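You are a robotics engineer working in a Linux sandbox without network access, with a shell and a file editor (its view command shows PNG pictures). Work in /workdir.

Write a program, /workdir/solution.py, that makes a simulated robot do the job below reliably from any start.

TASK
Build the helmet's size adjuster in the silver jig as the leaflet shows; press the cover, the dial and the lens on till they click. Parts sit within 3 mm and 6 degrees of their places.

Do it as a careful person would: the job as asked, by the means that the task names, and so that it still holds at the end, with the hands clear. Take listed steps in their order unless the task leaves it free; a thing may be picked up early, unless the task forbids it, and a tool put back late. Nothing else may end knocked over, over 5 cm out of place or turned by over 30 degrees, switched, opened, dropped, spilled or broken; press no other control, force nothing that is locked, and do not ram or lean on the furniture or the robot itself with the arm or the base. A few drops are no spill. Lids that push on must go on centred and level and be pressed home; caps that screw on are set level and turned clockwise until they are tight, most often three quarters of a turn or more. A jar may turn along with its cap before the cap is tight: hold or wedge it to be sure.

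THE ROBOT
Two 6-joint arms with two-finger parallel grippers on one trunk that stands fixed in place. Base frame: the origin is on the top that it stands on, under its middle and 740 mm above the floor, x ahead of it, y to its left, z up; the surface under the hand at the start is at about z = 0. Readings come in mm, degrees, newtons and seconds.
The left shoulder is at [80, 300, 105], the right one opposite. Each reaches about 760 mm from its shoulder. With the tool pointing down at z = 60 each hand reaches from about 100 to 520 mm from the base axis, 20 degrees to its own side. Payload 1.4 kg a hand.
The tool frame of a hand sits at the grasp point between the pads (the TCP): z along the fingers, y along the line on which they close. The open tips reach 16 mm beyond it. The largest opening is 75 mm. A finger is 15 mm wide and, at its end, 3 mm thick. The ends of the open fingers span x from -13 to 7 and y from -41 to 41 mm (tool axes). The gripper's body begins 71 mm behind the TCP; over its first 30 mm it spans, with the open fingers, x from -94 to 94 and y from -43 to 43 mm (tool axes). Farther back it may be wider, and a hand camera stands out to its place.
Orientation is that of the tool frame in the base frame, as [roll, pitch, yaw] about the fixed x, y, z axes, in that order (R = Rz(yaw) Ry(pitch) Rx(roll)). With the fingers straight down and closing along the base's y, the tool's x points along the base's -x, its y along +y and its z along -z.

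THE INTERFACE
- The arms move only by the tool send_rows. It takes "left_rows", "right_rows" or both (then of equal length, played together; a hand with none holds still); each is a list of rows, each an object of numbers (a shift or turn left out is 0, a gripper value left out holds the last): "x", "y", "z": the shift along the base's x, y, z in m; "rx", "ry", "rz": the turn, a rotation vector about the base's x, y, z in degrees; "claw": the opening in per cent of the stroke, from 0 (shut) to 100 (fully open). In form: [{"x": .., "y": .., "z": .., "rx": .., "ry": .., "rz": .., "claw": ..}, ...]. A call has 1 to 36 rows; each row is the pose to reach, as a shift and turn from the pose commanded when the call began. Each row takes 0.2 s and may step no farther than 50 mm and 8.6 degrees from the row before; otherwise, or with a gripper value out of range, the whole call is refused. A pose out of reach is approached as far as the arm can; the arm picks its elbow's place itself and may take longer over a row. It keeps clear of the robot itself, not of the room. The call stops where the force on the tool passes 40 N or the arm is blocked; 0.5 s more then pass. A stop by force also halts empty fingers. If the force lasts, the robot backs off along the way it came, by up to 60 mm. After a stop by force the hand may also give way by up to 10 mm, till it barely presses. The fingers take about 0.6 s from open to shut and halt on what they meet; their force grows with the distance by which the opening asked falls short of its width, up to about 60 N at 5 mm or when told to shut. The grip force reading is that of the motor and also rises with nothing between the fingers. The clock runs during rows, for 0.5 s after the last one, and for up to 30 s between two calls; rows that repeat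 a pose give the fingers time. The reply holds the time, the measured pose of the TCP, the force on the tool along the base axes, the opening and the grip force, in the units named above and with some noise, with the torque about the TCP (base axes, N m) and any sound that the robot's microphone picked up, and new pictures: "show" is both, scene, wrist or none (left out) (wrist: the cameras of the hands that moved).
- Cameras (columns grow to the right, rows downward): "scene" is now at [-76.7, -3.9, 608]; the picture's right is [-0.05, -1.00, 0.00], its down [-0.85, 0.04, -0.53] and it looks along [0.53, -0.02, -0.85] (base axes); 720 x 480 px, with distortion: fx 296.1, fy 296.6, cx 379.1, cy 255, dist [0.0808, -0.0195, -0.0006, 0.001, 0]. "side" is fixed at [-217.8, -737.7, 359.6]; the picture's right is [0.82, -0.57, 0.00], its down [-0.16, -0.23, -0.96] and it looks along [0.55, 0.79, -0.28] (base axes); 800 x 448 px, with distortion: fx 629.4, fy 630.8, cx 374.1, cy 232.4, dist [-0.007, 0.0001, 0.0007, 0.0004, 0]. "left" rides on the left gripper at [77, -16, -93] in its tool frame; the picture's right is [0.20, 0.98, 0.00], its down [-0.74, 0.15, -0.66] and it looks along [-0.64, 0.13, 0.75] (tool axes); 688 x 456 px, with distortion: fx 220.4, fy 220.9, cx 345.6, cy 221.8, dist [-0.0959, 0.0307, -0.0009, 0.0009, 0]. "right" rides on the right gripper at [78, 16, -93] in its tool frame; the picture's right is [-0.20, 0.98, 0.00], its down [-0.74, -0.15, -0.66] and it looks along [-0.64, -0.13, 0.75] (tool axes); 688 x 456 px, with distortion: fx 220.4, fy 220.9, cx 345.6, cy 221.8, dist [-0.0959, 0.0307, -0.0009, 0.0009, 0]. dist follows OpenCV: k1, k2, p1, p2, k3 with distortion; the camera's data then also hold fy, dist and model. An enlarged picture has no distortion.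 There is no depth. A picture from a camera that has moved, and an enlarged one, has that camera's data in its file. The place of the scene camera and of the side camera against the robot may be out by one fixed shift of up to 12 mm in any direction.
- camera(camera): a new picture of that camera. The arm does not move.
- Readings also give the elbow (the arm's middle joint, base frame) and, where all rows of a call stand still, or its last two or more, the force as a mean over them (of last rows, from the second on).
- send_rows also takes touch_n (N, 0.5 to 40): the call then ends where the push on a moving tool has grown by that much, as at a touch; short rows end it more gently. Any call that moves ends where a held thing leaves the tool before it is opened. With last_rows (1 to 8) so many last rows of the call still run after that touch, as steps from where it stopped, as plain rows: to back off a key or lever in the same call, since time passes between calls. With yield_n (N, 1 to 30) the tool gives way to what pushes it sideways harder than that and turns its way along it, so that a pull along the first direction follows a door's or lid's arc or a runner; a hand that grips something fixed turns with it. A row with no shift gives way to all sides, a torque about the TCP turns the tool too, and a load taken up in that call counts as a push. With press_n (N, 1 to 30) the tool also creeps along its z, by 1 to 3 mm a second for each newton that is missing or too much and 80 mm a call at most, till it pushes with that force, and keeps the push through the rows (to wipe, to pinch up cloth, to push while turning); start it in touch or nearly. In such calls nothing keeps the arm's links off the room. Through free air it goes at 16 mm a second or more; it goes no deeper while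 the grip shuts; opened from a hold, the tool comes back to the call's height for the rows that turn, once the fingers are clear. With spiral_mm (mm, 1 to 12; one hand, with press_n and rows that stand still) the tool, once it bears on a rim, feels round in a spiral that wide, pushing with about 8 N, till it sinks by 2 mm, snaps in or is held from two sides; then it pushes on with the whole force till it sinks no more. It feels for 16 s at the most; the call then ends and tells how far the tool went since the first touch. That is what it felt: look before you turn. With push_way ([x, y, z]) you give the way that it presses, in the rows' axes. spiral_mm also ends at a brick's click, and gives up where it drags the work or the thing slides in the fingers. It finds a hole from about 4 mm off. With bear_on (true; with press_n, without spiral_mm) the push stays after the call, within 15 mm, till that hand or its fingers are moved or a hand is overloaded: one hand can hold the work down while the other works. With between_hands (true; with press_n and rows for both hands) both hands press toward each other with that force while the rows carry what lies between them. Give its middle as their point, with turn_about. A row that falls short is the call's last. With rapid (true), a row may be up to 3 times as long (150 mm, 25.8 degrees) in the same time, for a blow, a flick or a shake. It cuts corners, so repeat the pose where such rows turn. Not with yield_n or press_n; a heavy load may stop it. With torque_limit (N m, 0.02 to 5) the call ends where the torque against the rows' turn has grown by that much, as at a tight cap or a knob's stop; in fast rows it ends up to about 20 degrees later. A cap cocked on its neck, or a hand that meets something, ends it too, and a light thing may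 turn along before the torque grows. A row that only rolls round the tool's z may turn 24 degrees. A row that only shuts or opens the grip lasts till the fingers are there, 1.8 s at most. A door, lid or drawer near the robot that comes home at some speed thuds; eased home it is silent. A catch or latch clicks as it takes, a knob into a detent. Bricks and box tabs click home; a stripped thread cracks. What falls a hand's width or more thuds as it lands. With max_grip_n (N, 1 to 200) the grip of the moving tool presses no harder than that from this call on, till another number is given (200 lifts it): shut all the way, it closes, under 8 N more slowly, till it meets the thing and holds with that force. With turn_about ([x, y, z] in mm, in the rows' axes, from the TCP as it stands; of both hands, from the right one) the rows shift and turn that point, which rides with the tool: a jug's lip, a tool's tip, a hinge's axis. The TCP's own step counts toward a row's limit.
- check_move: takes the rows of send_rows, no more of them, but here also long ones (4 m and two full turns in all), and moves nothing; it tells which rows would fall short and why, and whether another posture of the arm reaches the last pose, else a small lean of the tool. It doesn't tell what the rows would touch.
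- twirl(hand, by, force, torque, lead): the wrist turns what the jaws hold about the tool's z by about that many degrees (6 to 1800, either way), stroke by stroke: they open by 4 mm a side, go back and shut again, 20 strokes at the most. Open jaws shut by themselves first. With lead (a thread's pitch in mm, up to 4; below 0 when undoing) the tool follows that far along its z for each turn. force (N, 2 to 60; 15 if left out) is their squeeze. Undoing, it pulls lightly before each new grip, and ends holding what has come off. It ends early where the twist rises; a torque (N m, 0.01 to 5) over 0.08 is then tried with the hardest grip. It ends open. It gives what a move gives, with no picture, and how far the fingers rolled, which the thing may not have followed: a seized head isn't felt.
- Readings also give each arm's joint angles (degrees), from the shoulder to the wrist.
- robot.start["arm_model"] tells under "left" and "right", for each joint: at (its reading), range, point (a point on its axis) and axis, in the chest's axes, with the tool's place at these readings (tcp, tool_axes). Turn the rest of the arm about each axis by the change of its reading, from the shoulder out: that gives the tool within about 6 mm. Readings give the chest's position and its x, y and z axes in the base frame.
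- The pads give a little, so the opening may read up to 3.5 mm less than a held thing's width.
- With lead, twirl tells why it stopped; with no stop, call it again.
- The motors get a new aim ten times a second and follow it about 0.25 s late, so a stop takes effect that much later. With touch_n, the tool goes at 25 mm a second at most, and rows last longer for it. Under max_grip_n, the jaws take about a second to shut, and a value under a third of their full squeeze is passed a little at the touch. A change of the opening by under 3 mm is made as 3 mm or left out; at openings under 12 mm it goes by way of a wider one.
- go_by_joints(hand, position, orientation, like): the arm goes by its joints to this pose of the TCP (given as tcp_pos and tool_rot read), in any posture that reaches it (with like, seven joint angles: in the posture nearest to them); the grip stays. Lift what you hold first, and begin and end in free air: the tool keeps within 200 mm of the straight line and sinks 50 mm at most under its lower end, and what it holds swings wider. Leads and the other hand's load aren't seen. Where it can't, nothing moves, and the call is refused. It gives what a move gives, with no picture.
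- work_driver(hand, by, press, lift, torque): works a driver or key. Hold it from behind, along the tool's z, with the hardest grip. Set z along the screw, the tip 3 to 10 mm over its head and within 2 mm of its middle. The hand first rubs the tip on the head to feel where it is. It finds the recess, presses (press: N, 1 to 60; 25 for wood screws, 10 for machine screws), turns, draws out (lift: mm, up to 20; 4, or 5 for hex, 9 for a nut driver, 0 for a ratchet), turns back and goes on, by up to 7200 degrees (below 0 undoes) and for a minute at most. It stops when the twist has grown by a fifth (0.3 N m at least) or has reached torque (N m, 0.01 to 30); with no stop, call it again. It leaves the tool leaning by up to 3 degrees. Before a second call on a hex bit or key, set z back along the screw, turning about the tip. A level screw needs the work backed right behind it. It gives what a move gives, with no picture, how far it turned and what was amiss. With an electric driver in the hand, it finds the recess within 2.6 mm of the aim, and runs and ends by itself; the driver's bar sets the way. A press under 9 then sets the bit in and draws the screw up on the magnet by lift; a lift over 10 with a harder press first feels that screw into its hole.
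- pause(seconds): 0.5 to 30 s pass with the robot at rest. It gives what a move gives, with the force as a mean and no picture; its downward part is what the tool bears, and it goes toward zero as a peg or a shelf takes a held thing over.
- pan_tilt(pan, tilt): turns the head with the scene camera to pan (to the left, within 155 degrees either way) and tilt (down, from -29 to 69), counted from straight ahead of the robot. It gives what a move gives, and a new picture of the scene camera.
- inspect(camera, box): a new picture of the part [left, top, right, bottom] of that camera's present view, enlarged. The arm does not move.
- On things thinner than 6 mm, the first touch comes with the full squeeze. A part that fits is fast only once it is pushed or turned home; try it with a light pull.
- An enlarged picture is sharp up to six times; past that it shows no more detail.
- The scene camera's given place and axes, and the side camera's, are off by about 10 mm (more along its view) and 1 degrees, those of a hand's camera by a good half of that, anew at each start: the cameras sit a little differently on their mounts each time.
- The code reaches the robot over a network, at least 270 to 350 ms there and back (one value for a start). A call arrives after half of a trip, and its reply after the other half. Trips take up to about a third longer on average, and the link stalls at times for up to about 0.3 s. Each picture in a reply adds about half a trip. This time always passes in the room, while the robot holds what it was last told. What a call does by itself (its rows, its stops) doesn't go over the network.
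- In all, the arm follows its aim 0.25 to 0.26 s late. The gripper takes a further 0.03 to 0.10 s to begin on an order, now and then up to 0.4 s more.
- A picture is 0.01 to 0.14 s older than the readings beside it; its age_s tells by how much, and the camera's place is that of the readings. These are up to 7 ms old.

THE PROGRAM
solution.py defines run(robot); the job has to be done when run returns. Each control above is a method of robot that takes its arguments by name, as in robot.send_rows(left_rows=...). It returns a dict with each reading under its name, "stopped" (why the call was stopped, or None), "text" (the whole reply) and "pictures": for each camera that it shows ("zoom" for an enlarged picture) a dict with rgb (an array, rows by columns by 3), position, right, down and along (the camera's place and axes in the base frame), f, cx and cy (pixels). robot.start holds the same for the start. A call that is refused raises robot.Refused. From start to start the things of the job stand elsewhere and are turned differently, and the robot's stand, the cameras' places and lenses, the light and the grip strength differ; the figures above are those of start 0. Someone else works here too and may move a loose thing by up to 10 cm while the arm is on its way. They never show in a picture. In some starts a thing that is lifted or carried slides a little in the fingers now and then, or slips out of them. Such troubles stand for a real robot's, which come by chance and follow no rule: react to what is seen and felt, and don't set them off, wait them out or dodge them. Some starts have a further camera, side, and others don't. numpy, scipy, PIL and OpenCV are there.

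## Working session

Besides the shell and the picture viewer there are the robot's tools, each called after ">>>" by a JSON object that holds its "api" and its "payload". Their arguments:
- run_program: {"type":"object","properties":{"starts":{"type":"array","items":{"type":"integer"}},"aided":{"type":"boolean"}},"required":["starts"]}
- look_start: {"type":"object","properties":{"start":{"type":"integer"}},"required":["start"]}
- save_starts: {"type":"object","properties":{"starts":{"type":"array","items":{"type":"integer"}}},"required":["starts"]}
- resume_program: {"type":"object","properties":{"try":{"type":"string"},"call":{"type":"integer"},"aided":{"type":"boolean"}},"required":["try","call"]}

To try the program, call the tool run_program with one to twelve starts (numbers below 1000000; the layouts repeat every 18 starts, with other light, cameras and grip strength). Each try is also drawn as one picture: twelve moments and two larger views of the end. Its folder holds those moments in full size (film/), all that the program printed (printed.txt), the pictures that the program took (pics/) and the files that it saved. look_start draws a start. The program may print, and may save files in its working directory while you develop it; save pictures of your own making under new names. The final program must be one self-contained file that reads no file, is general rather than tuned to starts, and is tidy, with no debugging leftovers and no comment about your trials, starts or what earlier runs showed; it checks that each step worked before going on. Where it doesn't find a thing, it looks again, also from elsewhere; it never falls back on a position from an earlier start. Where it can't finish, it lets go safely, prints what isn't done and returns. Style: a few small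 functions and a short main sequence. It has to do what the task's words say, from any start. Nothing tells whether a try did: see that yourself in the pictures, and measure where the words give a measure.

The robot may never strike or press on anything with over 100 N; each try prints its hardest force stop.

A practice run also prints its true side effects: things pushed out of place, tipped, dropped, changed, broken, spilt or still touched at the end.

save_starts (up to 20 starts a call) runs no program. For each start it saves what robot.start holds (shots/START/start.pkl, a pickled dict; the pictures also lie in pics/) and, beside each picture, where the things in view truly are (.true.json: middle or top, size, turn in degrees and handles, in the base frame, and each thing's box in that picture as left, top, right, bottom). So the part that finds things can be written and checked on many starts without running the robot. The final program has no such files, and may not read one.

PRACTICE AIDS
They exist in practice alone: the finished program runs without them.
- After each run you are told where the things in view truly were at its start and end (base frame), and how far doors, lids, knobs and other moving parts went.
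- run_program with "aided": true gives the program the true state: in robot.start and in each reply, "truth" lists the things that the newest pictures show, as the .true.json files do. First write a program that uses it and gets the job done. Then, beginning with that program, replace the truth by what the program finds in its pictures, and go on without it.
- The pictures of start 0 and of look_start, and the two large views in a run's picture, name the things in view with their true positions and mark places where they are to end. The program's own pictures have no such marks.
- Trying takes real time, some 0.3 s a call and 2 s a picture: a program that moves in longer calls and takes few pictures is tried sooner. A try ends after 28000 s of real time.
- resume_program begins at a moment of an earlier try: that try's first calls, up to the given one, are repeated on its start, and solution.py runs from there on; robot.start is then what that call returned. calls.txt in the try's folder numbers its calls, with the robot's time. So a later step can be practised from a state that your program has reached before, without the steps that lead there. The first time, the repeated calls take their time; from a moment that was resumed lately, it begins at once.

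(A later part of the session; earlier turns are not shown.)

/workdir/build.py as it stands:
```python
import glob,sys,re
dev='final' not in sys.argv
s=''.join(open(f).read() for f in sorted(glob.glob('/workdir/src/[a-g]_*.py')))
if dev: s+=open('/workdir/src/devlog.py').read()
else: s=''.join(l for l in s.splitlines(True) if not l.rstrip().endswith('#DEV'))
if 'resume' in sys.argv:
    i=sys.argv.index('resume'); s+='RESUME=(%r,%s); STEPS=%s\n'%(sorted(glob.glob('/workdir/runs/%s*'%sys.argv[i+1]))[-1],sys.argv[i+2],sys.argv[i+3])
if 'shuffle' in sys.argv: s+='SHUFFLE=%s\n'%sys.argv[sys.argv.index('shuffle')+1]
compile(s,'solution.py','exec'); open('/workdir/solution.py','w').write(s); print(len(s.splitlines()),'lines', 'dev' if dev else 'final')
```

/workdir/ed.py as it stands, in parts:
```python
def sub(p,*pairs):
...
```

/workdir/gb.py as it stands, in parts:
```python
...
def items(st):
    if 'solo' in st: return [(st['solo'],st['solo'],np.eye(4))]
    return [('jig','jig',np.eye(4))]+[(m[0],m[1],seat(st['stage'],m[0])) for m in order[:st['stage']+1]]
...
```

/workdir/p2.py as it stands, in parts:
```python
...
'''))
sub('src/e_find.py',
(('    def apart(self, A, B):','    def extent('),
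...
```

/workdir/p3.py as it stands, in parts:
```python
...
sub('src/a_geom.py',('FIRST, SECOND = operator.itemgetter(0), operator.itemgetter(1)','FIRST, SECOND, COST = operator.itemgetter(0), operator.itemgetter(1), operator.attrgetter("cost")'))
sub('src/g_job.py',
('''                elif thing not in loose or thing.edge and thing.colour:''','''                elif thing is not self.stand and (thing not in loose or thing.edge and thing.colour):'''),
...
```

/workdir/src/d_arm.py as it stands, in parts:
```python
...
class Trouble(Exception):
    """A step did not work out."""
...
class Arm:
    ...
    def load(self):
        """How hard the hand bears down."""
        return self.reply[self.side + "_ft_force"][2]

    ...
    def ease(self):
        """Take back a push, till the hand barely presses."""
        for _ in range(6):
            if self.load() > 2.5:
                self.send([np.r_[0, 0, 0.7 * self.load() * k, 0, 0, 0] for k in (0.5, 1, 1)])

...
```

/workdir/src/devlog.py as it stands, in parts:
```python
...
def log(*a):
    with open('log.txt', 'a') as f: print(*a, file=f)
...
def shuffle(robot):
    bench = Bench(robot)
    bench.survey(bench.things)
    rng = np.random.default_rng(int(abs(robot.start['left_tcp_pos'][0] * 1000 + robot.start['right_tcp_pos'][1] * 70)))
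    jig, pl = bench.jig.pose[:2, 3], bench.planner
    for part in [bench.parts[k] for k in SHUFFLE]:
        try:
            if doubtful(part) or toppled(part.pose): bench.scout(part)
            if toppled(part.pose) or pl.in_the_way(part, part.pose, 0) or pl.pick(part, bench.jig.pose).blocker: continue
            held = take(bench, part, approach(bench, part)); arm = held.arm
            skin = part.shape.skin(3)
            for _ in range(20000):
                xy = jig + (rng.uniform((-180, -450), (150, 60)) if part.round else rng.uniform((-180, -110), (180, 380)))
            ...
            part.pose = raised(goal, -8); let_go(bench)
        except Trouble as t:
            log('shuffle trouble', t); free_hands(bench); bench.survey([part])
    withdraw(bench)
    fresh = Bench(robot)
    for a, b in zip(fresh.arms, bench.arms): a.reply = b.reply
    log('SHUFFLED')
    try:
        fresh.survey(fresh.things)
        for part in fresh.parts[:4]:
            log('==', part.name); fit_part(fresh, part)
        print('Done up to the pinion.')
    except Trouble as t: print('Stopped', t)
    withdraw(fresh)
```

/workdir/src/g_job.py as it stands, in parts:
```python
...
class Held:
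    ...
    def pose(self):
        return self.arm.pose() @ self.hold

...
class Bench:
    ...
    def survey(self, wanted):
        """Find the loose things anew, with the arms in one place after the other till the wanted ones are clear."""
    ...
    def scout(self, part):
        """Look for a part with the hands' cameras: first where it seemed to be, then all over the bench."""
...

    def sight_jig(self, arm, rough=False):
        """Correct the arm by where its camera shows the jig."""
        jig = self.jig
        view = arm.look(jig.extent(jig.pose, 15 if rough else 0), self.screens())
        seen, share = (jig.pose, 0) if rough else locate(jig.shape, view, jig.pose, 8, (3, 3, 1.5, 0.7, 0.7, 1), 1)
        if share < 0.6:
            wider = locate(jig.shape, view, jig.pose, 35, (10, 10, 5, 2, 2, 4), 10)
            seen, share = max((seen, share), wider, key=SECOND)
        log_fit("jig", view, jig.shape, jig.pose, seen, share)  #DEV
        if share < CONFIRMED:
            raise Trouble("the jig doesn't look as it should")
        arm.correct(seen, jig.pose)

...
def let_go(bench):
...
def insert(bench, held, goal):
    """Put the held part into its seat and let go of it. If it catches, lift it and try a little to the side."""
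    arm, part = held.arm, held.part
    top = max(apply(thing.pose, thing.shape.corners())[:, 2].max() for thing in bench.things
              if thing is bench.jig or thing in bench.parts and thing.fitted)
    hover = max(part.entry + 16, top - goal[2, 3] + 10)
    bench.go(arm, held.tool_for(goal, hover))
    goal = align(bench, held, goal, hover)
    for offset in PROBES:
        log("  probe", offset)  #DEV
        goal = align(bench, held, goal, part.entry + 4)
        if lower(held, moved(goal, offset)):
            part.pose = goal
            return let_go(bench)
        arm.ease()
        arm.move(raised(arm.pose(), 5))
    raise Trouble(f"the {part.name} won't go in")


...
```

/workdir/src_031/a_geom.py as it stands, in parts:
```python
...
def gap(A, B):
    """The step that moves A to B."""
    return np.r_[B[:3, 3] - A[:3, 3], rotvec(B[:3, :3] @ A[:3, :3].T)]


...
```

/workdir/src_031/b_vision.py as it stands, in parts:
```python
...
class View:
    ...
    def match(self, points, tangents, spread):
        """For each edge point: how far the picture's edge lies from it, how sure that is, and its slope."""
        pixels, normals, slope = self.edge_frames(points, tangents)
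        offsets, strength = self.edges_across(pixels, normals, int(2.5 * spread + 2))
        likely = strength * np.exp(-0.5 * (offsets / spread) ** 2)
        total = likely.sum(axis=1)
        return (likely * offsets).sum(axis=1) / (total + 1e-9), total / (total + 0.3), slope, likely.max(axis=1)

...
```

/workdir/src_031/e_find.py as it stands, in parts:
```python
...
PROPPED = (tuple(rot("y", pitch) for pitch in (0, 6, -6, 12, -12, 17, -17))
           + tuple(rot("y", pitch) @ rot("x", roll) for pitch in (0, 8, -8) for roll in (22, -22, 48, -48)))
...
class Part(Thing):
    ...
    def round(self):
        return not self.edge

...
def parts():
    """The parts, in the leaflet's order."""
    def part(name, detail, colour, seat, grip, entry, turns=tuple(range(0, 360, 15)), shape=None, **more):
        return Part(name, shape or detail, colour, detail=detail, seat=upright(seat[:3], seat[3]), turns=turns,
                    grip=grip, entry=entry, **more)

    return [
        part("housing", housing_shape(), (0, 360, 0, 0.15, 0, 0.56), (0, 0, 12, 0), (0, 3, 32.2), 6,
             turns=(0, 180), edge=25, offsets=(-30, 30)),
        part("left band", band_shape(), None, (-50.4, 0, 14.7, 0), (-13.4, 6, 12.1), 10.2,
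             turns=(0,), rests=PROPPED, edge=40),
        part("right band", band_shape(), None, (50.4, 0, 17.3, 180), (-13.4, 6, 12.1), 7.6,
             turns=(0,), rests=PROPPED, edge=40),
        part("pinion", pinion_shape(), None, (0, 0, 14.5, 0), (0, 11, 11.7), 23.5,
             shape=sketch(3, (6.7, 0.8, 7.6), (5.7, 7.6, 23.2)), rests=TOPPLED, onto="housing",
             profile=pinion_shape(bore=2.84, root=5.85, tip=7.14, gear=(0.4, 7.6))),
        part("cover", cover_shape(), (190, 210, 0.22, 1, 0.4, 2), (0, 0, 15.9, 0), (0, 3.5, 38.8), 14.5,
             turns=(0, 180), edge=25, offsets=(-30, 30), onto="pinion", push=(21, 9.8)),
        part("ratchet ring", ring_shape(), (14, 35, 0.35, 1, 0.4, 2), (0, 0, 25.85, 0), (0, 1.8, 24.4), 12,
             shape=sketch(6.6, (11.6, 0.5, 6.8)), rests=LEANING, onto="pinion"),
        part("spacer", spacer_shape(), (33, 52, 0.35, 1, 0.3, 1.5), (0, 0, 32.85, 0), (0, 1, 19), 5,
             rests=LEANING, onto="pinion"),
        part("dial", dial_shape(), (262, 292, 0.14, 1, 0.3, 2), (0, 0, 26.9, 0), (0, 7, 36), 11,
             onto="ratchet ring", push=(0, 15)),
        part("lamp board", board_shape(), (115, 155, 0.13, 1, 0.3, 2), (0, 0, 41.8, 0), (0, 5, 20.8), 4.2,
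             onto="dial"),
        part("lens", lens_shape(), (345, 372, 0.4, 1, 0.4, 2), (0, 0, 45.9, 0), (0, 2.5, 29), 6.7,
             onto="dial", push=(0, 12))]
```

```bash
cd /workdir && cat > t52.py <<'E'
import glob,re,collections
entry={'housing':6,'left band':10.2,'right band':7.6,'pinion':23.5,'cover':14.5,'ratchet ring':12,'spacer':5,'dial':11,'lamp board':4.2,'lens':6.7}
st=collections.defaultdict(list); pr=collections.defaultdict(list)
for f in sorted(glob.glob('runs/02[4-9]*/log.txt')+glob.glob('runs/03*/log.txt')):
    cur=None;n=0
    for l in open(f):
        if l.startswith('=='): 
            cur=re.sub(r' t=.*','',l[3:]).strip(); pr[cur].append(0)
        if l.startswith('  probe') and cur: pr[cur][-1]+=1
        m=re.match(r'\s+press \[(.*?)\]',l)
        if m and cur:
            z=float(m.group(1).split()[2]); st[cur].append((round(z-entry[cur],1),f[5:-8]))
for k,v in st.items():
    v.sort(reverse=True); w=[x for x in v if '1012' not in x[1]]
    print(k,len(v),w[:5]); print('     probes',sorted(collections.Counter(pr[k]).items()))
E
python t52.py
```

```text
housing 115 [(-0.1, '030_start106'), (-0.7, '024_start191'), (-1.0, '024_start79'), (-1.3, '030_start106'), (-1.4, '024_start82')]
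     probes [(1, 53), (2, 5), (3, 1), (49, 1)]
left band 61 [(-2.9, '030_start99'), (-9.0, '031_start116'), (-9.3, '025_start227'), (-9.3, '024_start81'), (-9.4, '031_start118')]
     probes [(1, 59), (2, 1)]
right band 67 [(-1.5, '032_start1021'), (-1.5, '025_start86'), (-2.5, '030_start91'), (-3.9, '025_start87'), (-4.5, '032_start1021')]
     probes [(1, 55), (2, 3), (3, 2)]
pinion 59 [(1.5, '025_start209'), (1.2, '032_start1016'), (1.1, '032_start1021'), (1.0, '024_start173'), (0.9, '030_start98')]
     probes [(0, 1), (1, 59)]
cover 110 [(0.1, '030_start99'), (0.0, '025_start110'), (-0.1, '030_start104'), (-0.2, '031_start111'), (-0.2, '025_start110')]
     probes [(0, 4), (1, 23), (2, 10), (3, 3), (4, 5), (5, 1), (6, 4), (9, 1)]
ratchet ring 50 [(0.3, '030_start100'), (0.1, '031_start121'), (0.0, '024_start173'), (-0.3, '031_start111'), (-0.3, '025_start86')]
     probes [(1, 44), (2, 3)]
spacer 53 [(0.2, '030_start106'), (0.0, '031_start118'), (-0.1, '030_start106'), (-0.2, '031_start107'), (-0.2, '025_start90')]
     probes [(1, 42), (2, 4), (3, 1)]
dial 48 [(-4.9, '025_start87'), (-5.1, '030_start102'), (-9.1, '031_start111'), (-9.5, '031_start116'), (-9.5, '030_start98')]
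     probes [(1, 46), (2, 1)]
lamp board 49 [(0.3, '024_start85'), (-0.2, '030_start93'), (-0.2, '024_start82'), (-0.5, '031_start117'), (-1.3, '024_start85')]
     probes [(1, 46), (3, 1)]
lens 49 [(-1.0, '024_start137'), (-1.2, '025_start108'), (-1.4, '031_start117'), (-1.5, '031_start113'), (-2.5, '025_start88')]
     probes [(1, 45), (2, 2)]
```

```bash
cd /workdir && cat ed.py && python - <<'E'
from ed import sub
sub('src/e_find.py',
 ('''(-13.4, 6, 12.1), 10.2,
             turns=(0,), rests=PROPPED, edge=40),''','''(-13.4, 6, 12.1), 10.2,
             turns=(0,), rests=PROPPED, edge=25),'''),
 ('''(-13.4, 6, 12.1), 7.6,
             turns=(0,), rests=PROPPED, edge=40),''','''(-13.4, 6, 12.1), 7.6,
             turns=(0,), rests=PROPPED, edge=25),'''))
sub('src/g_job.py',
 ('''            return let_go(bench)
        arm.ease()
''','''            return let_go(bench)
        if gap(goal, held.pose())[2] > part.entry + 4:
            raise Trouble(f"something is in the way of the {part.name}")
        arm.ease()
'''),
 ('''    def sight_jig(self, arm, rough=False):''','''    def take_stock(self):
        """Find everything before the work begins, as any part may lie in the way of another."""
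        self.survey(self.things)
        for part in self.parts:
            if part.clarity < 1:
                with contextlib.suppress(Trouble):
                    self.scout(part)

    def sight_jig(self, arm, rough=False):'''),
 ('''        bench.survey(bench.things)
        for part in bench.parts:
            log(''','''        bench.take_stock()
        for part in bench.parts:
            log('''))
sub('src/devlog.py',('fresh.survey(fresh.things)','fresh.take_stock()'))
E
python build.py; bash par.sh t4.py
```

```text
def sub(p,*pairs):
    s=open(p).read()
    for a,b in pairs:
        if isinstance(a,tuple):
            i=s.index(a[0]); j=s.index(a[1],i) if a[1] else len(s); s=s[:i]+b+s[j:]
        else:
            assert s.count(a)==1,(p,a,s.count(a)); s=s.replace(a,b)
    open(p,'w').write(s)
1832 lines dev
0 lea 4.9 jig 5.4 tra 5.5 tra 5.1 hou 1.9 ban 2.7 ban 2.0 pin 2.8 cov 4.1 rin 7.1 spa 2.1 dia 6.2 boa 7.3 len 5.2 v1 16s
1 lea 5.1 jig 5.7 tra 6.0 tra 5.4 hou 4.0 ban 3.0 ban 2.9 pin 3.1 cov 4.9 rin 8.3 spa 1.5 dia 6.8 boa 5.6 len 5.2 v1 15s
2 lea 5.2 jig 5.8 tra 2.7 tra 6.0 hou 3.5 ban 2.5 ban 0.6 [e7 z22 t16/0] pin 2.3 cov 1.4 rin 8.1 spa 2.0 dia 5.9 boa 5.0 len 5.0 v2 20s
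3 lea 5.6 jig 5.7 tra 4.9 tra 5.4 hou 3.4 ban 2.7 ban 2.7 pin 2.3 cov 4.7 rin 6.3 spa 2.0 dia 6.1 boa 4.7 len 5.7 v1 16s
4 lea 5.6 jig 5.1 tra 3.8 tra 4.0 hou 2.8 ban 2.2 [e7 z3 t6/2] ban 2.0 pin 1.3 cov 5.1 rin 3.3 spa 2.2 dia 5.9 boa 6.8 len 5.4 v1 17s
5 lea 4.7 jig 5.6 tra 4.8 tra 5.9 hou 3.5 ban 2.7 [e2 z4 t1/0] ban 1.1 pin 2.0 cov 4.2 rin 4.0 spa 1.1 dia 5.1 boa 6.6 len 5.2 v1 15s
6 lea 5.5 jig 5.8 tra 4.9 tra 6.2 hou 3.1 ban 2.2 ban 1.3 pin 2.4 cov 3.8 rin 8.1 spa 2.7 dia 5.1 boa 5.8 len 4.7 v2 19s
7 lea 5.3 jig 5.5 tra 4.3 tra 5.6 hou 3.4 ban 2.2 ban 1.8 pin 1.5 cov 4.8 rin 8.6 spa 1.5 dia 5.4 boa 8.2 len 5.8 v1 16s
8 lea 4.8 jig 5.5 tra 4.1 tra 5.6 hou 3.6 ban 2.1 ban 1.7 pin 1.9 cov 5.2 rin 8.9 spa 1.4 dia 5.1 boa 8.0 len 5.0 v1 15s
9 lea 5.4 jig 5.5 tra 5.3 tra 5.2 hou 3.3 ban 1.9 ban 1.7 pin 1.9 cov 4.9 rin 3.1 spa 1.9 dia 5.4 boa 5.6 len 5.2 v1 15s
10 lea 5.6 jig 5.1 tra 4.1 tra 4.1 hou 3.9 ban 2.9 ban 1.3 pin 2.3 cov 6.1 rin 3.5 spa 2.4 dia 6.1 boa 8.0 len 4.8 v1 17s
11 lea 5.4 jig 5.3 tra 5.8 tra 4.9 hou 3.7 ban 2.7 ban 2.3 pin 0.9 [e4 z5 t97/95] cov 5.6 rin 5.5 spa 2.2 dia 5.6 boa 7.4 len 5.6 v2 19s
12 lea 4.9 jig 5.8 tra 6.0 tra 5.3 hou 3.7 ban 2.4 [e3 z6 t2/0] ban 2.4 pin 1.7 cov 4.8 rin 2.4 spa 1.7 dia 5.8 boa 6.8 len 6.4 v1 16s
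13 lea 5.5 jig 5.2 tra 5.2 tra 4.2 hou 2.8 ban 2.2 ban 2.1 pin 3.1 cov 5.2 rin 3.4 spa 2.0 dia 1.3 boa 7.1 len 4.9 v1 15s
14 lea 4.5 jig 5.4 tra 5.4 tra 5.9 hou 2.8 ban 2.4 ban 2.2 pin 2.2 cov 4.6 rin 3.4 spa 1.3 dia 5.2 boa 6.7 len 6.2 v1 20s
15 lea 2.7 jig 5.2 tra 5.8 tra 5.2 hou 3.4 ban 1.8 ban 1.4 pin 2.7 cov 5.2 rin 2.6 spa 1.7 dia 5.3 boa 8.0 len 5.6 v1 15s
16 lea 5.7 jig 5.3 tra 5.5 tra 5.3 hou 3.5 ban 3.4 ban 2.1 pin 1.9 cov 4.8 rin 7.2 spa 2.5 dia 6.0 boa 4.4 len 5.5 v1 17s
17 lea 5.4 jig 5.6 tra 6.0 tra 5.9 hou 3.2 ban 2.2 ban 1.6 pin 2.1 cov 2.1 rin 5.3 spa 1.8 dia 6.4 boa 6.5 len 4.7 v1 16s
```

```bash
cd /workdir && cp -r src src_033; cat t27.py
```

```text
import glob,re,sys
import numpy as np
for run in sorted(f for p in sys.argv[1:] for f in glob.glob('runs/%s*'%p)):
    L=open(run+'/log.txt').read()
    g=[(np.hypot(*map(float,m.group(3).split()[:2])),m.group(1),m.group(2)) for m in re.finditer(r'#\d+ ([a-z ]+) rough ([\d.]+) \[([^\]]*)\]',L)]
    sh={}
    for m in re.finditer(r'#\d+ ([a-z ]+?) (rough|fine|held|seated) ([\d.]+)',L): sh.setdefault(m.group(2),[]).append((float(m.group(3)),m.group(1)))
    jig=[float(x) for x in re.findall(r'#\d+ jig ([\d.]+)',L)]
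    print(run[5:],'maxgap',['%.0f %s %s'%x for x in sorted(g)[::-1][:2]],'| jig %.2f'%min(jig),'|',' '.join('%s %.2f %s'%(k,*min(v)) for k,v in sh.items()),'| cal',re.findall(r'calibrate \w+ ([\d.]+)',L),'probes',L.count('  probe')-L.count('=='),'wring',L.count('wring'),'DOUBT',L.count('DOUBT'),'scouts',L.count(' scout '),'-50:',L.count('room -50'))
```

>>> {"api": "run_program", "payload": {"starts": [122,123,124,125,126,128,129,130,131,132,133,245]}}

```text
start 122: the program ran to its end; ended at 774 s after 524 calls; force stops 0; side effects: none; picture: runs/033_start122/film.png
truly, at the start (base frame, mm): adjuster housing middle [156.0, 72.0, 13.0], turned -168.0 degrees; toothed band middle [433.0, -182.0, 14.0], turned 136.0 degrees; toothed band middle [383.0, 224.0, 14.0], turned -21.0 degrees; pinion middle [429.0, -87.0, 12.0], turned -123.0 degrees; ratchet ring middle [405.0, -420.0, 18.0], turned -90.0 degrees; brass spacer middle [405.0, -480.0, 17.0], turned -90.0 degrees; lamp board middle [192.0, -423.0, 5.0], turned -18.0 degrees; adjuster cover middle [484.0, -10.0, 5.0], turned -138.0 degrees; ribbed dial middle [235.0, -128.0, 10.0], turned 51.0 degrees; lamp lens middle [467.0, -425.0, 6.0], turned -164.0 degrees; leaflet middle [647.0, -102.0, 133.0], turned -90.0 degrees
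truly, at the end (base frame, mm): adjuster housing middle [340.0, -140.0, 25.0], turned -90.0 degrees; toothed band middle [340.0, -90.0, 22.0], turned -89.0 degrees; toothed band middle [340.0, -190.0, 25.0], turned 90.0 degrees; pinion middle [340.0, -141.0, 27.0], turned 176.0 degrees; ratchet ring middle [341.0, -140.0, 30.0], turned -35.0 degrees; brass spacer middle [341.0, -140.0, 36.0], turned 56.0 degrees; lamp board middle [341.0, -141.0, 47.0], turned 47.0 degrees; adjuster cover middle [340.0, -140.0, 21.0], turned -90.0 degrees; ribbed dial middle [340.0, -140.0, 36.0], turned 33.0 degrees; lamp lens middle [340.0, -140.0, 52.0], turned -138.0 degrees
The size adjuster is built.

start 123: the program ran to its end; ended at 740 s after 458 calls; force stops 0; side effects: none; picture: runs/033_start123/film.png
truly, at the start (base frame, mm): adjuster housing middle [246.0, 216.0, 13.0], turned 62.0 degrees; toothed band middle [250.0, -25.0, 14.0], turned 127.0 degrees; toothed band middle [396.0, 18.0, 15.0], turned 79.0 degrees; pinion middle [452.0, -237.0, 12.0], turned -100.0 degrees; ratchet ring middle [405.0, -270.0, 18.0], turned -90.0 degrees; brass spacer middle [405.0, -330.0, 17.0], turned -90.0 degrees; lamp board middle [459.0, -165.0, 5.0], turned -154.0 degrees; adjuster cover middle [217.0, 123.0, 5.0], turned 16.0 degrees; ribbed dial middle [277.0, -332.0, 10.0], turned 62.0 degrees; lamp lens middle [440.0, 1.0, 6.0], turned 161.0 degrees; leaflet middle [641.0, 103.0, 133.0], turned -98.0 degrees
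truly, at the end (base frame, mm): adjuster housing middle [340.0, 10.0, 25.0], turned -90.0 degrees; toothed band middle [340.0, -40.0, 25.0], turned 90.0 degrees; toothed band middle [341.0, 61.0, 22.0], turned -90.0 degrees; pinion middle [341.0, 11.0, 27.0], turned 26.0 degrees; ratchet ring middle [341.0, 11.0, 30.0], turned -107.0 degrees; brass spacer middle [341.0, 11.0, 36.0], turned -70.0 degrees; lamp board middle [341.0, 11.0, 47.0], turned 110.0 degrees; adjuster cover middle [340.0, 10.0, 21.0], turned -90.0 degrees; ribbed dial middle [340.0, 10.0, 36.0], turned 45.0 degrees; lamp lens middle [340.0, 10.0, 52.0], turned 28.0 degrees
The size adjuster is built.

start 124: the program ran to its end; ended at 821 s after 555 calls; force stops 0; side effects: none; picture: runs/033_start124/film.png
truly, at the start (base frame, mm): adjuster housing middle [162.0, 229.0, 13.0], turned 102.0 degrees; toothed band middle [226.0, 380.0, 7.0], turned -177.0 degrees; toothed band middle [372.0, 120.0, 14.0], turned 52.0 degrees; pinion middle [178.0, -355.0, 12.0], turned 70.0 degrees; ratchet ring middle [362.0, -230.0, 10.0], turned -104.0 degrees; brass spacer middle [355.0, -330.0, 17.0], turned -90.0 degrees; lamp board middle [152.0, -137.0, 5.0], turned -27.0 degrees; adjuster cover middle [239.0, 452.0, 5.0], turned 82.0 degrees; ribbed dial middle [420.0, -351.0, 10.0], turned -113.0 degrees; lamp lens middle [430.0, -207.0, 6.0], turned 64.0 degrees; leaflet middle [573.0, 69.0, 133.0], turned -82.0 degrees
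truly, at the end (base frame, mm): adjuster housing middle [290.0, 10.0, 25.0], turned 90.0 degrees; toothed band middle [291.0, -40.0, 25.0], turned 90.0 degrees; toothed band middle [291.0, 60.0, 22.0], turned -90.0 degrees; pinion middle [291.0, 9.0, 27.0], turned -177.0 degrees; ratchet ring middle [291.0, 9.0, 30.0], turned -20.0 degrees; brass spacer middle [291.0, 9.0, 36.0], turned -8.0 degrees; lamp board middle [290.0, 9.0, 47.0], turned -43.0 degrees; adjuster cover middle [290.0, 10.0, 21.0], turned -90.0 degrees; ribbed dial middle [290.0, 10.0, 36.0], turned -49.0 degrees; lamp lens middle [290.0, 10.0, 52.0], turned 135.0 degrees
Trying again, as the cover isn't where it seemed to be.
The size adjuster is built.

start 125: the program ran to its end; ended at 820 s after 498 calls; force stops 0; side effects: none; picture: runs/033_start125/film.png
truly, at the start (base frame, mm): adjuster housing middle [166.0, 64.0, 13.0], turned -175.0 degrees; toothed band middle [226.0, -47.0, 7.0], turned -144.0 degrees; toothed band middle [201.0, 325.0, 15.0], turned -64.0 degrees; pinion middle [351.0, 21.0, 24.0], turned -30.0 degrees; ratchet ring middle [408.0, -275.0, 14.0], turned -83.0 degrees; brass spacer middle [405.0, -380.0, 17.0], turned -90.0 degrees; lamp board middle [330.0, -276.0, 5.0], turned 148.0 degrees; adjuster cover middle [219.0, 352.0, 5.0], turned -39.0 degrees; ribbed dial middle [419.0, 92.0, 10.0], turned -37.0 degrees; lamp lens middle [152.0, -153.0, 6.0], turned -154.0 degrees; leaflet middle [590.0, -61.0, 133.0], turned -84.0 degrees
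truly, at the end (base frame, mm): adjuster housing middle [340.0, -40.0, 25.0], turned -90.0 degrees; toothed band middle [340.0, 10.0, 22.0], turned -90.0 degrees; toothed band middle [340.0, -90.0, 25.0], turned 90.0 degrees; pinion middle [340.0, -41.0, 27.0], turned 133.0 degrees; ratchet ring middle [340.0, -41.0, 30.0], turned 16.0 degrees; brass spacer middle [340.0, -40.0, 36.0], turned -36.0 degrees; lamp board middle [340.0, -40.0, 47.0], turned -108.0 degrees; adjuster cover middle [340.0, -40.0, 21.0], turned -90.0 degrees; ribbed dial middle [340.0, -40.0, 36.0], turned -124.0 degrees; lamp lens middle [340.0, -40.0, 52.0], turned -44.0 degrees
Trying again, as the right band isn't where it seemed to be.
The size adjuster is built.

start 126: the program ran to its end; ended at 777 s after 512 calls; force stops 0; side effects: none; picture: runs/033_start126/film.png
truly, at the start (base frame, mm): adjuster housing middle [345.0, 199.0, 13.0], turned 91.0 degrees; toothed band middle [251.0, 63.0, 7.0], turned -122.0 degrees; toothed band middle [241.0, 295.0, 14.0], turned 41.0 degrees; pinion middle [449.0, 28.0, 12.0], turned -58.0 degrees; ratchet ring middle [396.0, -274.0, 10.0], turned -101.0 degrees; brass spacer middle [405.0, -380.0, 17.0], turned -90.0 degrees; lamp board middle [434.0, -124.0, 5.0], turned 56.0 degrees; adjuster cover middle [184.0, 300.0, 5.0], turned 14.0 degrees; ribbed dial middle [224.0, -299.0, 10.0], turned 139.0 degrees; lamp lens middle [519.0, -299.0, 6.0], turned 172.0 degrees; leaflet middle [640.0, -38.0, 133.0], turned -101.0 degrees
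truly, at the end (base frame, mm): adjuster housing middle [340.0, -40.0, 25.0], turned 90.0 degrees; toothed band middle [340.0, 10.0, 22.0], turned -90.0 degrees; toothed band middle [340.0, -90.0, 25.0], turned 90.0 degrees; pinion middle [340.0, -40.0, 27.0], turned -76.0 degrees; ratchet ring middle [340.0, -40.0, 30.0], turned -36.0 degrees; brass spacer middle [340.0, -40.0, 36.0], turned 24.0 degrees; lamp board middle [340.0, -39.0, 47.0], turned -155.0 degrees; adjuster cover middle [340.0, -40.0, 21.0], turned 90.0 degrees; ribbed dial middle [340.0, -40.0, 36.0], turned 52.0 degrees; lamp lens middle [340.0, -40.0, 52.0], turned -128.0 degrees
Trying again, as the fingers don't get round the housing.
Trying again, as the fingers don't get round the housing.
The size adjuster is built.

start 128: the program ran to its end; ended at 894 s after 573 calls; force stops 0; side effects: none; picture: runs/033_start128/film.png
truly, at the start (base frame, mm): adjuster housing middle [451.0, 122.0, 13.0], turned 73.0 degrees; toothed band middle [416.0, 341.0, 11.0], turned -164.0 degrees; toothed band middle [162.0, 407.0, 7.0], turned -138.0 degrees; pinion middle [420.0, -70.0, 12.0], turned -129.0 degrees; ratchet ring middle [407.0, -180.0, 10.0], turned -94.0 degrees; brass spacer middle [405.0, -280.0, 17.0], turned -90.0 degrees; lamp board middle [225.0, -91.0, 5.0], turned 4.0 degrees; adjuster cover middle [157.0, 479.0, 5.0], turned -92.0 degrees; ribbed dial middle [212.0, 98.0, 10.0], turned -41.0 degrees; lamp lens middle [272.0, -126.0, 6.0], turned -172.0 degrees; leaflet middle [634.0, 78.0, 133.0], turned -88.0 degrees
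truly, at the end (base frame, mm): adjuster housing middle [340.0, 60.0, 25.0], turned 90.0 degrees; toothed band middle [341.0, 110.0, 22.0], turned -90.0 degrees; toothed band middle [340.0, 11.0, 25.0], turned 90.0 degrees; pinion middle [341.0, 60.0, 27.0], turned 65.0 degrees; ratchet ring middle [341.0, 60.0, 30.0], turned 13.0 degrees; brass spacer middle [341.0, 60.0, 36.0], turned 101.0 degrees; lamp board middle [341.0, 60.0, 47.0], turned 27.0 degrees; adjuster cover middle [340.0, 60.0, 21.0], turned 90.0 degrees; ribbed dial middle [340.0, 60.0, 36.0], turned -29.0 degrees; lamp lens middle [340.0, 60.0, 52.0], turned -49.0 degrees
Trying again, as the right band has turned in the fingers.
Trying again, as the lamp board isn't where it seemed to be.
The size adjuster is built.

start 129: the program ran to its end; ended at 853 s after 555 calls; force stops 0; side effects: none; picture: runs/033_start129/film.png
truly, at the start (base frame, mm): adjuster housing middle [446.0, 44.0, 13.0], turned 96.0 degrees; toothed band middle [213.0, 195.0, 7.0], turned -128.0 degrees; toothed band middle [328.0, 425.0, 10.0], turned 179.0 degrees; pinion middle [323.0, 54.0, 24.0], turned 148.0 degrees; ratchet ring middle [415.0, -180.0, 10.0], turned -87.0 degrees; brass spacer middle [405.0, -280.0, 17.0], turned -90.0 degrees; lamp board middle [159.0, -110.0, 5.0], turned 172.0 degrees; adjuster cover middle [430.0, 221.0, 5.0], turned 26.0 degrees; ribbed dial middle [307.0, -128.0, 10.0], turned 119.0 degrees; lamp lens middle [454.0, -64.0, 6.0], turned 17.0 degrees; leaflet middle [616.0, 42.0, 133.0], turned -86.0 degrees
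truly, at the end (base frame, mm): adjuster housing middle [340.0, 60.0, 25.0], turned 90.0 degrees; toothed band middle [340.0, 110.0, 22.0], turned -90.0 degrees; toothed band middle [340.0, 9.0, 25.0], turned 90.0 degrees; pinion middle [340.0, 61.0, 27.0], turned -104.0 degrees; ratchet ring middle [340.0, 61.0, 30.0], turned 94.0 degrees; brass spacer middle [340.0, 61.0, 36.0], turned -74.0 degrees; lamp board middle [340.0, 61.0, 47.0], turned -145.0 degrees; adjuster cover middle [340.0, 60.0, 21.0], turned -90.0 degrees; ribbed dial middle [340.0, 60.0, 36.0], turned 35.0 degrees; lamp lens middle [340.0, 60.0, 52.0], turned 64.0 degrees
Trying again, as the cover isn't where it seemed to be.
The size adjuster is built.

start 130: the program ran to its end; ended at 721 s after 485 calls; force stops 0; side effects: none; picture: runs/033_start130/film.png
truly, at the start (base frame, mm): adjuster housing middle [35.0, 147.0, 13.0], turned 32.0 degrees; toothed band middle [231.0, 352.0, 15.0], turned 164.0 degrees; toothed band middle [401.0, 317.0, 10.0], turned 1.0 degrees; pinion middle [190.0, 60.0, 12.0], turned -9.0 degrees; ratchet ring middle [305.0, -270.0, 18.0], turned -90.0 degrees; brass spacer middle [305.0, -330.0, 17.0], turned -90.0 degrees; lamp board middle [237.0, -194.0, 5.0], turned 112.0 degrees; adjuster cover middle [159.0, 224.0, 5.0], turned 172.0 degrees; ribbed dial middle [107.0, 60.0, 10.0], turned 20.0 degrees; lamp lens middle [377.0, -351.0, 6.0], turned 170.0 degrees; leaflet middle [547.0, -65.0, 133.0], turned -95.0 degrees
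truly, at the end (base frame, mm): toothed band middle [240.0, -40.0, 25.0], turned 89.0 degrees; toothed band middle [240.0, 60.0, 22.0], turned -90.0 degrees; pinion middle [240.0, 10.0, 27.0], turned -16.0 degrees; ratchet ring middle [240.0, 10.0, 30.0], turned -47.0 degrees; brass spacer middle [241.0, 10.0, 36.0], turned 3.0 degrees; lamp board middle [240.0, 10.0, 47.0], turned -175.0 degrees; adjuster cover middle [240.0, 10.0, 21.0], turned -90.0 degrees; ribbed dial middle [240.0, 10.0, 36.0], turned 41.0 degrees; lamp lens middle [240.0, 10.0, 52.0], turned -67.0 degrees
The size adjuster is built.

start 131: the program ran to its end; ended at 701 s after 468 calls; force stops 0; side effects: none; picture: runs/033_start131/film.png
truly, at the start (base frame, mm): adjuster housing middle [186.0, 381.0, 13.0], turned 109.0 degrees; toothed band middle [466.0, 376.0, 19.0], turned 75.0 degrees; toothed band middle [245.0, 82.0, 7.0], turned 105.0 degrees; pinion middle [411.0, 50.0, 12.0], turned -120.0 degrees; ratchet ring middle [409.0, -202.0, 14.0], turned -94.0 degrees; brass spacer middle [405.0, -280.0, 17.0], turned -90.0 degrees; lamp board middle [418.0, -64.0, 5.0], turned -134.0 degrees; adjuster cover middle [291.0, 430.0, 5.0], turned -146.0 degrees; ribbed dial middle [253.0, -275.0, 10.0], turned 62.0 degrees; lamp lens middle [223.0, -203.0, 6.0], turned 83.0 degrees; leaflet middle [618.0, 0.0, 133.0], turned -101.0 degrees
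truly, at the end (base frame, mm): adjuster housing middle [340.0, 60.0, 25.0], turned -90.0 degrees; toothed band middle [340.0, 11.0, 25.0], turned 89.0 degrees; toothed band middle [340.0, 110.0, 22.0], turned -89.0 degrees; pinion middle [340.0, 61.0, 27.0], turned 163.0 degrees; brass spacer middle [340.0, 61.0, 36.0], turned 158.0 degrees; lamp board middle [341.0, 61.0, 47.0], turned 137.0 degrees; adjuster cover middle [340.0, 60.0, 21.0], turned 90.0 degrees; ribbed dial middle [340.0, 60.0, 36.0], turned -151.0 degrees; lamp lens middle [340.0, 60.0, 52.0], turned -156.0 degrees
The size adjuster is built.

start 132: the program ran to its end; ended at 784 s after 533 calls; force stops 0; side effects: none; picture: runs/033_start132/film.png
truly, at the start (base frame, mm): adjuster housing middle [86.0, 452.0, 13.0], turned 34.0 degrees; toothed band middle [163.0, 163.0, 14.0], turned 69.0 degrees; toothed band middle [400.0, 453.0, 17.0], turned -34.0 degrees; pinion middle [417.0, 113.0, 12.0], turned -112.0 degrees; ratchet ring middle [354.0, -129.0, 10.0], turned -88.0 degrees; brass spacer middle [355.0, -230.0, 17.0], turned -90.0 degrees; lamp board middle [207.0, 28.0, 5.0], turned -59.0 degrees; adjuster cover middle [167.0, 223.0, 5.0], turned 77.0 degrees; ribbed dial middle [166.0, -132.0, 10.0], turned -66.0 degrees; lamp lens middle [209.0, -54.0, 6.0], turned 141.0 degrees; leaflet middle [602.0, 160.0, 133.0], turned -90.0 degrees
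truly, at the end (base frame, mm): adjuster housing middle [290.0, 110.0, 25.0], turned -90.0 degrees; toothed band middle [290.0, 160.0, 22.0], turned -90.0 degrees; toothed band middle [290.0, 60.0, 25.0], turned 91.0 degrees; pinion middle [289.0, 110.0, 27.0], turned 166.0 degrees; ratchet ring middle [289.0, 110.0, 30.0], turned -93.0 degrees; brass spacer middle [289.0, 110.0, 36.0], turned 169.0 degrees; lamp board middle [289.0, 111.0, 47.0], turned -38.0 degrees; adjuster cover middle [290.0, 110.0, 21.0], turned 90.0 degrees; ribbed dial middle [290.0, 110.0, 36.0], turned -138.0 degrees; lamp lens middle [290.0, 110.0, 52.0], turned 162.0 degrees
The size adjuster is built.

start 133: the program ran to its end; ended at 814 s after 526 calls; force stops 0; side effects: none; picture: runs/033_start133/film.png
truly, at the start (base frame, mm): adjuster housing middle [172.0, 89.0, 13.0], turned -93.0 degrees; toothed band middle [194.0, 301.0, 12.0], turned 100.0 degrees; toothed band middle [393.0, 243.0, 11.0], turned -54.0 degrees; pinion middle [335.0, 86.0, 24.0], turned -83.0 degrees; ratchet ring middle [406.0, -180.0, 10.0], turned -97.0 degrees; brass spacer middle [405.0, -280.0, 17.0], turned -90.0 degrees; lamp board middle [502.0, -150.0, 5.0], turned 90.0 degrees; adjuster cover middle [212.0, 410.0, 5.0], turned -90.0 degrees; ribbed dial middle [144.0, -218.0, 10.0], turned 39.0 degrees; lamp lens middle [446.0, 75.0, 6.0], turned 67.0 degrees; leaflet middle [632.0, 106.0, 133.0], turned -84.0 degrees
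truly, at the end (base frame, mm): adjuster housing middle [340.0, 60.0, 25.0], turned -90.0 degrees; toothed band middle [340.0, 9.0, 25.0], turned 90.0 degrees; toothed band middle [340.0, 111.0, 22.0], turned -90.0 degrees; pinion middle [340.0, 60.0, 27.0], turned -105.0 degrees; ratchet ring middle [340.0, 60.0, 30.0], turned -118.0 degrees; brass spacer middle [340.0, 59.0, 36.0], turned 84.0 degrees; lamp board middle [340.0, 60.0, 47.0], turned -24.0 degrees; adjuster cover middle [340.0, 60.0, 21.0], turned 90.0 degrees; ribbed dial middle [340.0, 60.0, 36.0], turned -14.0 degrees; lamp lens middle [340.0, 60.0, 52.0], turned 135.0 degrees
The size adjuster is built.

start 245: the program ran to its end; ended at 937 s after 565 calls; force stops 0; side effects: none; picture: runs/033_start245/film.png
truly, at the start (base frame, mm): adjuster housing middle [519.0, 191.0, 13.0], turned -102.0 degrees; toothed band middle [181.0, -150.0, 14.0], turned 19.0 degrees; toothed band middle [189.0, 159.0, 7.0], turned 101.0 degrees; pinion middle [313.0, -322.0, 7.0], turned -85.0 degrees; ratchet ring middle [352.0, -388.0, 14.0], turned -86.0 degrees; brass spacer middle [355.0, -430.0, 17.0], turned -90.0 degrees; lamp board middle [255.0, -429.0, 5.0], turned 113.0 degrees; adjuster cover middle [195.0, 256.0, 5.0], turned 160.0 degrees; ribbed dial middle [183.0, -43.0, 10.0], turned -114.0 degrees; lamp lens middle [431.0, -391.0, 6.0], turned 166.0 degrees; leaflet middle [559.0, -90.0, 133.0], turned -90.0 degrees
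truly, at the end (base frame, mm): adjuster housing middle [290.0, -90.0, 25.0], turned -90.0 degrees; toothed band middle [291.0, -40.0, 22.0], turned -90.0 degrees; toothed band middle [291.0, -140.0, 25.0], turned 90.0 degrees; pinion middle [290.0, -90.0, 27.0], turned -82.0 degrees; ratchet ring middle [291.0, -90.0, 30.0], turned 28.0 degrees; brass spacer middle [290.0, -90.0, 36.0], turned -66.0 degrees; lamp board middle [291.0, -91.0, 47.0], turned -156.0 degrees; adjuster cover middle [290.0, -90.0, 21.0], turned 90.0 degrees; ribbed dial middle [290.0, -90.0, 36.0], turned -134.0 degrees; lamp lens middle [290.0, -90.0, 52.0], turned -71.0 degrees
The size adjuster is built.
```

```bash
cd /workdir && python t27.py 033 | cut -c1-250; python - <<'E'
import pickle,cv2,numpy as np
d=pickle.load(open('runs/033_start130/ov/001.pkl','rb'))
im=cv2.imdecode(d['png'],1)[:,:,::-1]
print(im.shape)
E
ls v | head -50; grep -n "" runs/033_start126/log.txt | sed -n 1,45p | cut -c1-200
```

```text
033_start122 maxgap ['11 spacer 0.82', '10 lamp board 0.78'] | jig 0.65 | rough 0.66 pinion fine 0.66 dial held 0.64 ratchet ring seated 0.00 pinion | cal ['0.93', '0.95'] probes 6 wring 3 DOUBT 0 scouts 0 -50: 0
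033_start123 maxgap ['7 housing 0.68', '4 cover 0.94'] | jig 0.65 | rough 0.67 pinion fine 0.66 left band held 0.65 housing seated 0.00 pinion | cal ['0.92', '0.97'] probes 0 wring 0 DOUBT 0 scouts 1 -50: 0
033_start124 maxgap ['32 cover 0.09', '29 cover 0.81'] | jig 0.61 | rough 0.09 cover fine 0.64 housing held 0.65 pinion seated 0.00 pinion | cal ['0.97', '0.97'] probes 5 wring 1 DOUBT 0 scouts 0 -50: 0
033_start125 maxgap ['35 right band 0.15', '8 ratchet ring 0.71'] | jig 0.63 | rough 0.15 right band fine 0.66 housing held 0.66 pinion seated 0.00 pinion | cal ['0.97', '0.96'] probes 2 wring 1 DOUBT 0 scouts 0 -50: 0
033_start126 maxgap ['11 cover 0.98', '7 spacer 0.81'] | jig 0.66 | rough 0.64 housing fine 0.64 dial held 0.64 housing seated 0.00 pinion | cal ['0.95', '0.97'] probes 2 wring 0 DOUBT 0 scouts 0 -50: 0
033_start128 maxgap ['34 lamp board 0.09', '22 cover 0.83'] | jig 0.66 | rough 0.09 lamp board fine 0.62 housing held 0.60 housing seated 0.00 pinion | cal ['0.95', '0.96'] probes 2 wring 2 DOUBT 0 scouts 1 -50: 0
033_start129 maxgap ['35 cover 0.13', '17 right band 0.79'] | jig 0.65 | rough 0.13 cover fine 0.68 dial held 0.63 housing seated 0.00 pinion | cal ['0.97', '0.97'] probes 4 wring 4 DOUBT 0 scouts 0 -50: 0
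033_start130 maxgap ['12 lens 0.73', '12 left band 0.78'] | jig 0.61 | rough 0.67 housing fine 0.64 housing held 0.60 housing seated 0.00 pinion | cal ['0.96', '0.94'] probes 0 wring 0 DOUBT 0 scouts 1 -50: 0
033_start131 maxgap ['13 spacer 0.77', '12 housing 0.65'] | jig 0.65 | rough 0.62 housing fine 0.68 left band held 0.63 housing seated 0.00 pinion | cal ['0.97', '0.97'] probes 0 wring 1 DOUBT 0 scouts 0 -50: 0
033_start132 maxgap ['8 housing 0.72', '6 right band 0.82'] | jig 0.65 | rough 0.70 pinion fine 0.71 pinion held 0.67 right band seated 0.00 pinion | cal ['0.98', '0.96'] probes 4 wring 2 DOUBT 0 scouts 0 -50: 0
033_start133 maxgap ['12 cover 0.90', '7 housing 0.65'] | jig 0.65 | rough 0.65 housing fine 0.65 housing held 0.62 housing seated 0.00 pinion | cal ['0.95', '0.98'] probes 0 wring 0 DOUBT 0 scouts 0 -50: 0
033_start245 maxgap ['23 ratchet ring 0.76', '22 lamp board 0.73'] | jig 0.67 | rough 0.55 housing fine 0.50 housing held 0.51 housing seated 0.00 pinion | cal ['0.94', '0.97'] probes 1 wring 0 DOUBT 0 scouts 1 -50: 0
(912, 1938, 3)
a.png
b.png
c.png
f0.jpg
f1.jpg
f10.jpg
f11.jpg
f12.jpg
f13.jpg
f14.jpg
f15.jpg
f16.jpg
f17.jpg
f2.jpg
f3.jpg
f4.jpg
f5.jpg
f6.jpg
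f7.jpg
f8.jpg
f9.jpg
l0.png
l10.png
l14.png
l3.png
lying.pkl
o1
o2
pin.pkl
res.pkl
t1.png
t2.png
t3.png
t37.txt
1:     go room 68 [ 0.8  0.8 -0.8 -0.4 -0.3 -0.3] F [-0.7, 0.6, 1.2] open 75.0
2:     go room 68 [-0.0 -0.3 -0.9  0.2 -0.0  0.0] F [-0.3, -0.5, 0.1] open 75.0
3:  stand 0.90 [-1.6  2.4  7.4 -0.7  0.2 -0.1]
4:  #1 search leaflet 4.3 (545,-19,-0 t1); jig 5.5 (340,-40,-1 t0); rail tray 4.9 (420,239,-2 t1); peg tray 5.5 (404,-319,-0 t0); housing 1.8 (342,197,-0 t0); left band 2.2 (248,64,2 t6); right band 1
5:== housing t=11
6:  snapshot call 11
7:  plan housing left cost 21 tilt 0 lean 0 x 0 room 2.6 [-27.4 319.8  79.9   0.4  -0.0 -61.2]
8:     go room 60 [-0.8 -2.2  2.9  0.1 -0.5  0.1] F [-3.2, 5.1, -2.2] open 75.0
9:  calibrate left 0.95 [ 3.5 -1.0 -1.0 -0.0  0.2 -0.1]
10:  #2 jig 0.75 [ -0.7 -10.8   2.0  -1.6  -1.6  -2.7] at [339.6 -50.8   2.0] tilt 2
11:  error left [ 1.0  1.0 -1.4  2.3  0.0  1.8]
12:     go room 26 [-1.6  2.4 -2.9  0.1  0.1  0.5] F [0.4, -0.5, -1.1] open 42.9
13:  #3 housing rough 0.69 [ 1.9  3.7 -0.1  1.0 -1.2  0.2] at [343.7 201.1  -0.3] tilt 1
14:  #4 housing fine 0.72 [-0.3 -1.4  0.1  0.1  0.0 -0.1] at [343.4 199.6  -0.2] tilt 2
15:     grasp [-0.3  0.9  8.4  0.3 -0.7  0.0] F [-1.7, -1.9, 11.8] open 42.9
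16:TROUBLE the fingers don't get round the housing
17:     go room 43 [-0.7 -0.1  4.1  0.7  0.5 -0.7] F [0.1, 1.0, 0.1] open 51.0
18:  stand 0.90 [-1.6  2.4  7.4 -0.7  0.2 -0.1]
19:  #5 search leaflet 3.4 (538,-25,5 t1); jig 5.5 (340,-40,0 t0); rail tray 4.9 (420,239,-2 t1); peg tray 5.5 (404,-319,-0 t0); housing 1.7 (342,197,-0 t0); left band 2.2 (248,63,2 t6); right band 1.
20:  snapshot call 36
21:  plan housing left cost 24 tilt 0 lean 0 x 0 room 1.8 [-11.8 287.8  80.2   0.4   0.0 103.3]
22:     go room 26 [ 1.1 -0.8 -1.4 -0.6 -0.3  0.5] F [-0.3, 0.4, 0.9] open 42.9
23:  #6 housing rough 0.64 [ 0.1  3.6 -1.6  0.3 -0.4 -0.0] at [341.8 201.0  -1.8] tilt 0
24:  #7 housing fine 0.64 [ 0.3  1.6 -0.3  0.0 -0.1  0.2] at [342.0 202.6  -2.1] tilt 0
25:     grasp [-0.8 -0.2  9.7 -0.3  0.3  0.0] F [-0.1, -1.2, 7.5] open 42.9
26:TROUBLE the fingers don't get round the housing
27:     go room 29 [ 0.6  4.1 -0.5  0.6 -0.0  0.0] F [-0.4, 0.5, -1.2] open 50.8
28:  stand 0.90 [-1.6  2.4  7.3 -0.7  0.1 -0.1]
29:  #8 search leaflet 4.3 (544,-19,-0 t1); jig 5.5 (340,-40,0 t0); rail tray 4.9 (420,239,-2 t1); peg tray 5.5 (404,-319,-0 t0); housing 1.8 (342,197,-0 t0); left band 2.2 (248,63,2 t6); right band 1
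30:  snapshot call 54
31:  plan housing left cost 43 tilt 0 lean 0 x 0 room 2.6 [-27.4 319.7  79.9   0.4  -0.1 -61.2]
32:     go room 26 [-0.7 -1.4  4.7 -0.4 -0.3  0.1] F [-0.7, 0.0, 0.6] open 42.9
33:  #9 housing rough 0.69 [ 2.2  2.8 -0.2  1.1 -1.2  0.0] at [343.8 200.2  -0.4] tilt 1
34:  #10 housing fine 0.71 [-0.4 -0.1  0.4  0.1  0.3  0.0] at [343.5 200.2  -0.0] tilt 1
35:     grasp [ 0.0  0.2  1.2 -0.2 -0.0 -0.1] F [-0.9, -0.6, 6.1] open 42.9
36:     shut  F [-0.3, -1.2, 5.4] open 31.0
37:  #11 housing held 0.68 [ 0.2  0.2 -0.5 -0.1  0.2 -0.9] at [343.4 201.3  15.7] tilt 2
38:  seating 7 None
39:     go room 38 [-0.7  1.8  0.9  0.6  0.1 -0.2] F [1.1, -2.5, 0.2] open 31.0
40:  #12 jig 0.71 [ 0.5 -1.9  1.8  0.5  0.1  0.1] at [340.9 -41.9   1.8] tilt 1
41:  #13 housing held 0.64 [-0.0 -0.1 -0.1  0.1  0.1  0.1] at [340.8 -38.5  33.4] tilt 1
42:  #14 jig 0.70 [-0.5 -0.5  0.0  0.0  0.1 -0.1] at [339.8 -40.5   0.0] tilt 0
43:  #15 housing held 0.66 [ 0.0 -0.0 -0.0  0.0 -0.1  0.0] at [341.1 -39.4  34.0] tilt 1
44:  probe [0.0 0.0 0.0]
45:  #16 jig 0.70 [ 0.5 -0.2  0.1 -0.0 -0.0  0.0] at [340.8 -40.2   0.1] tilt 0
```

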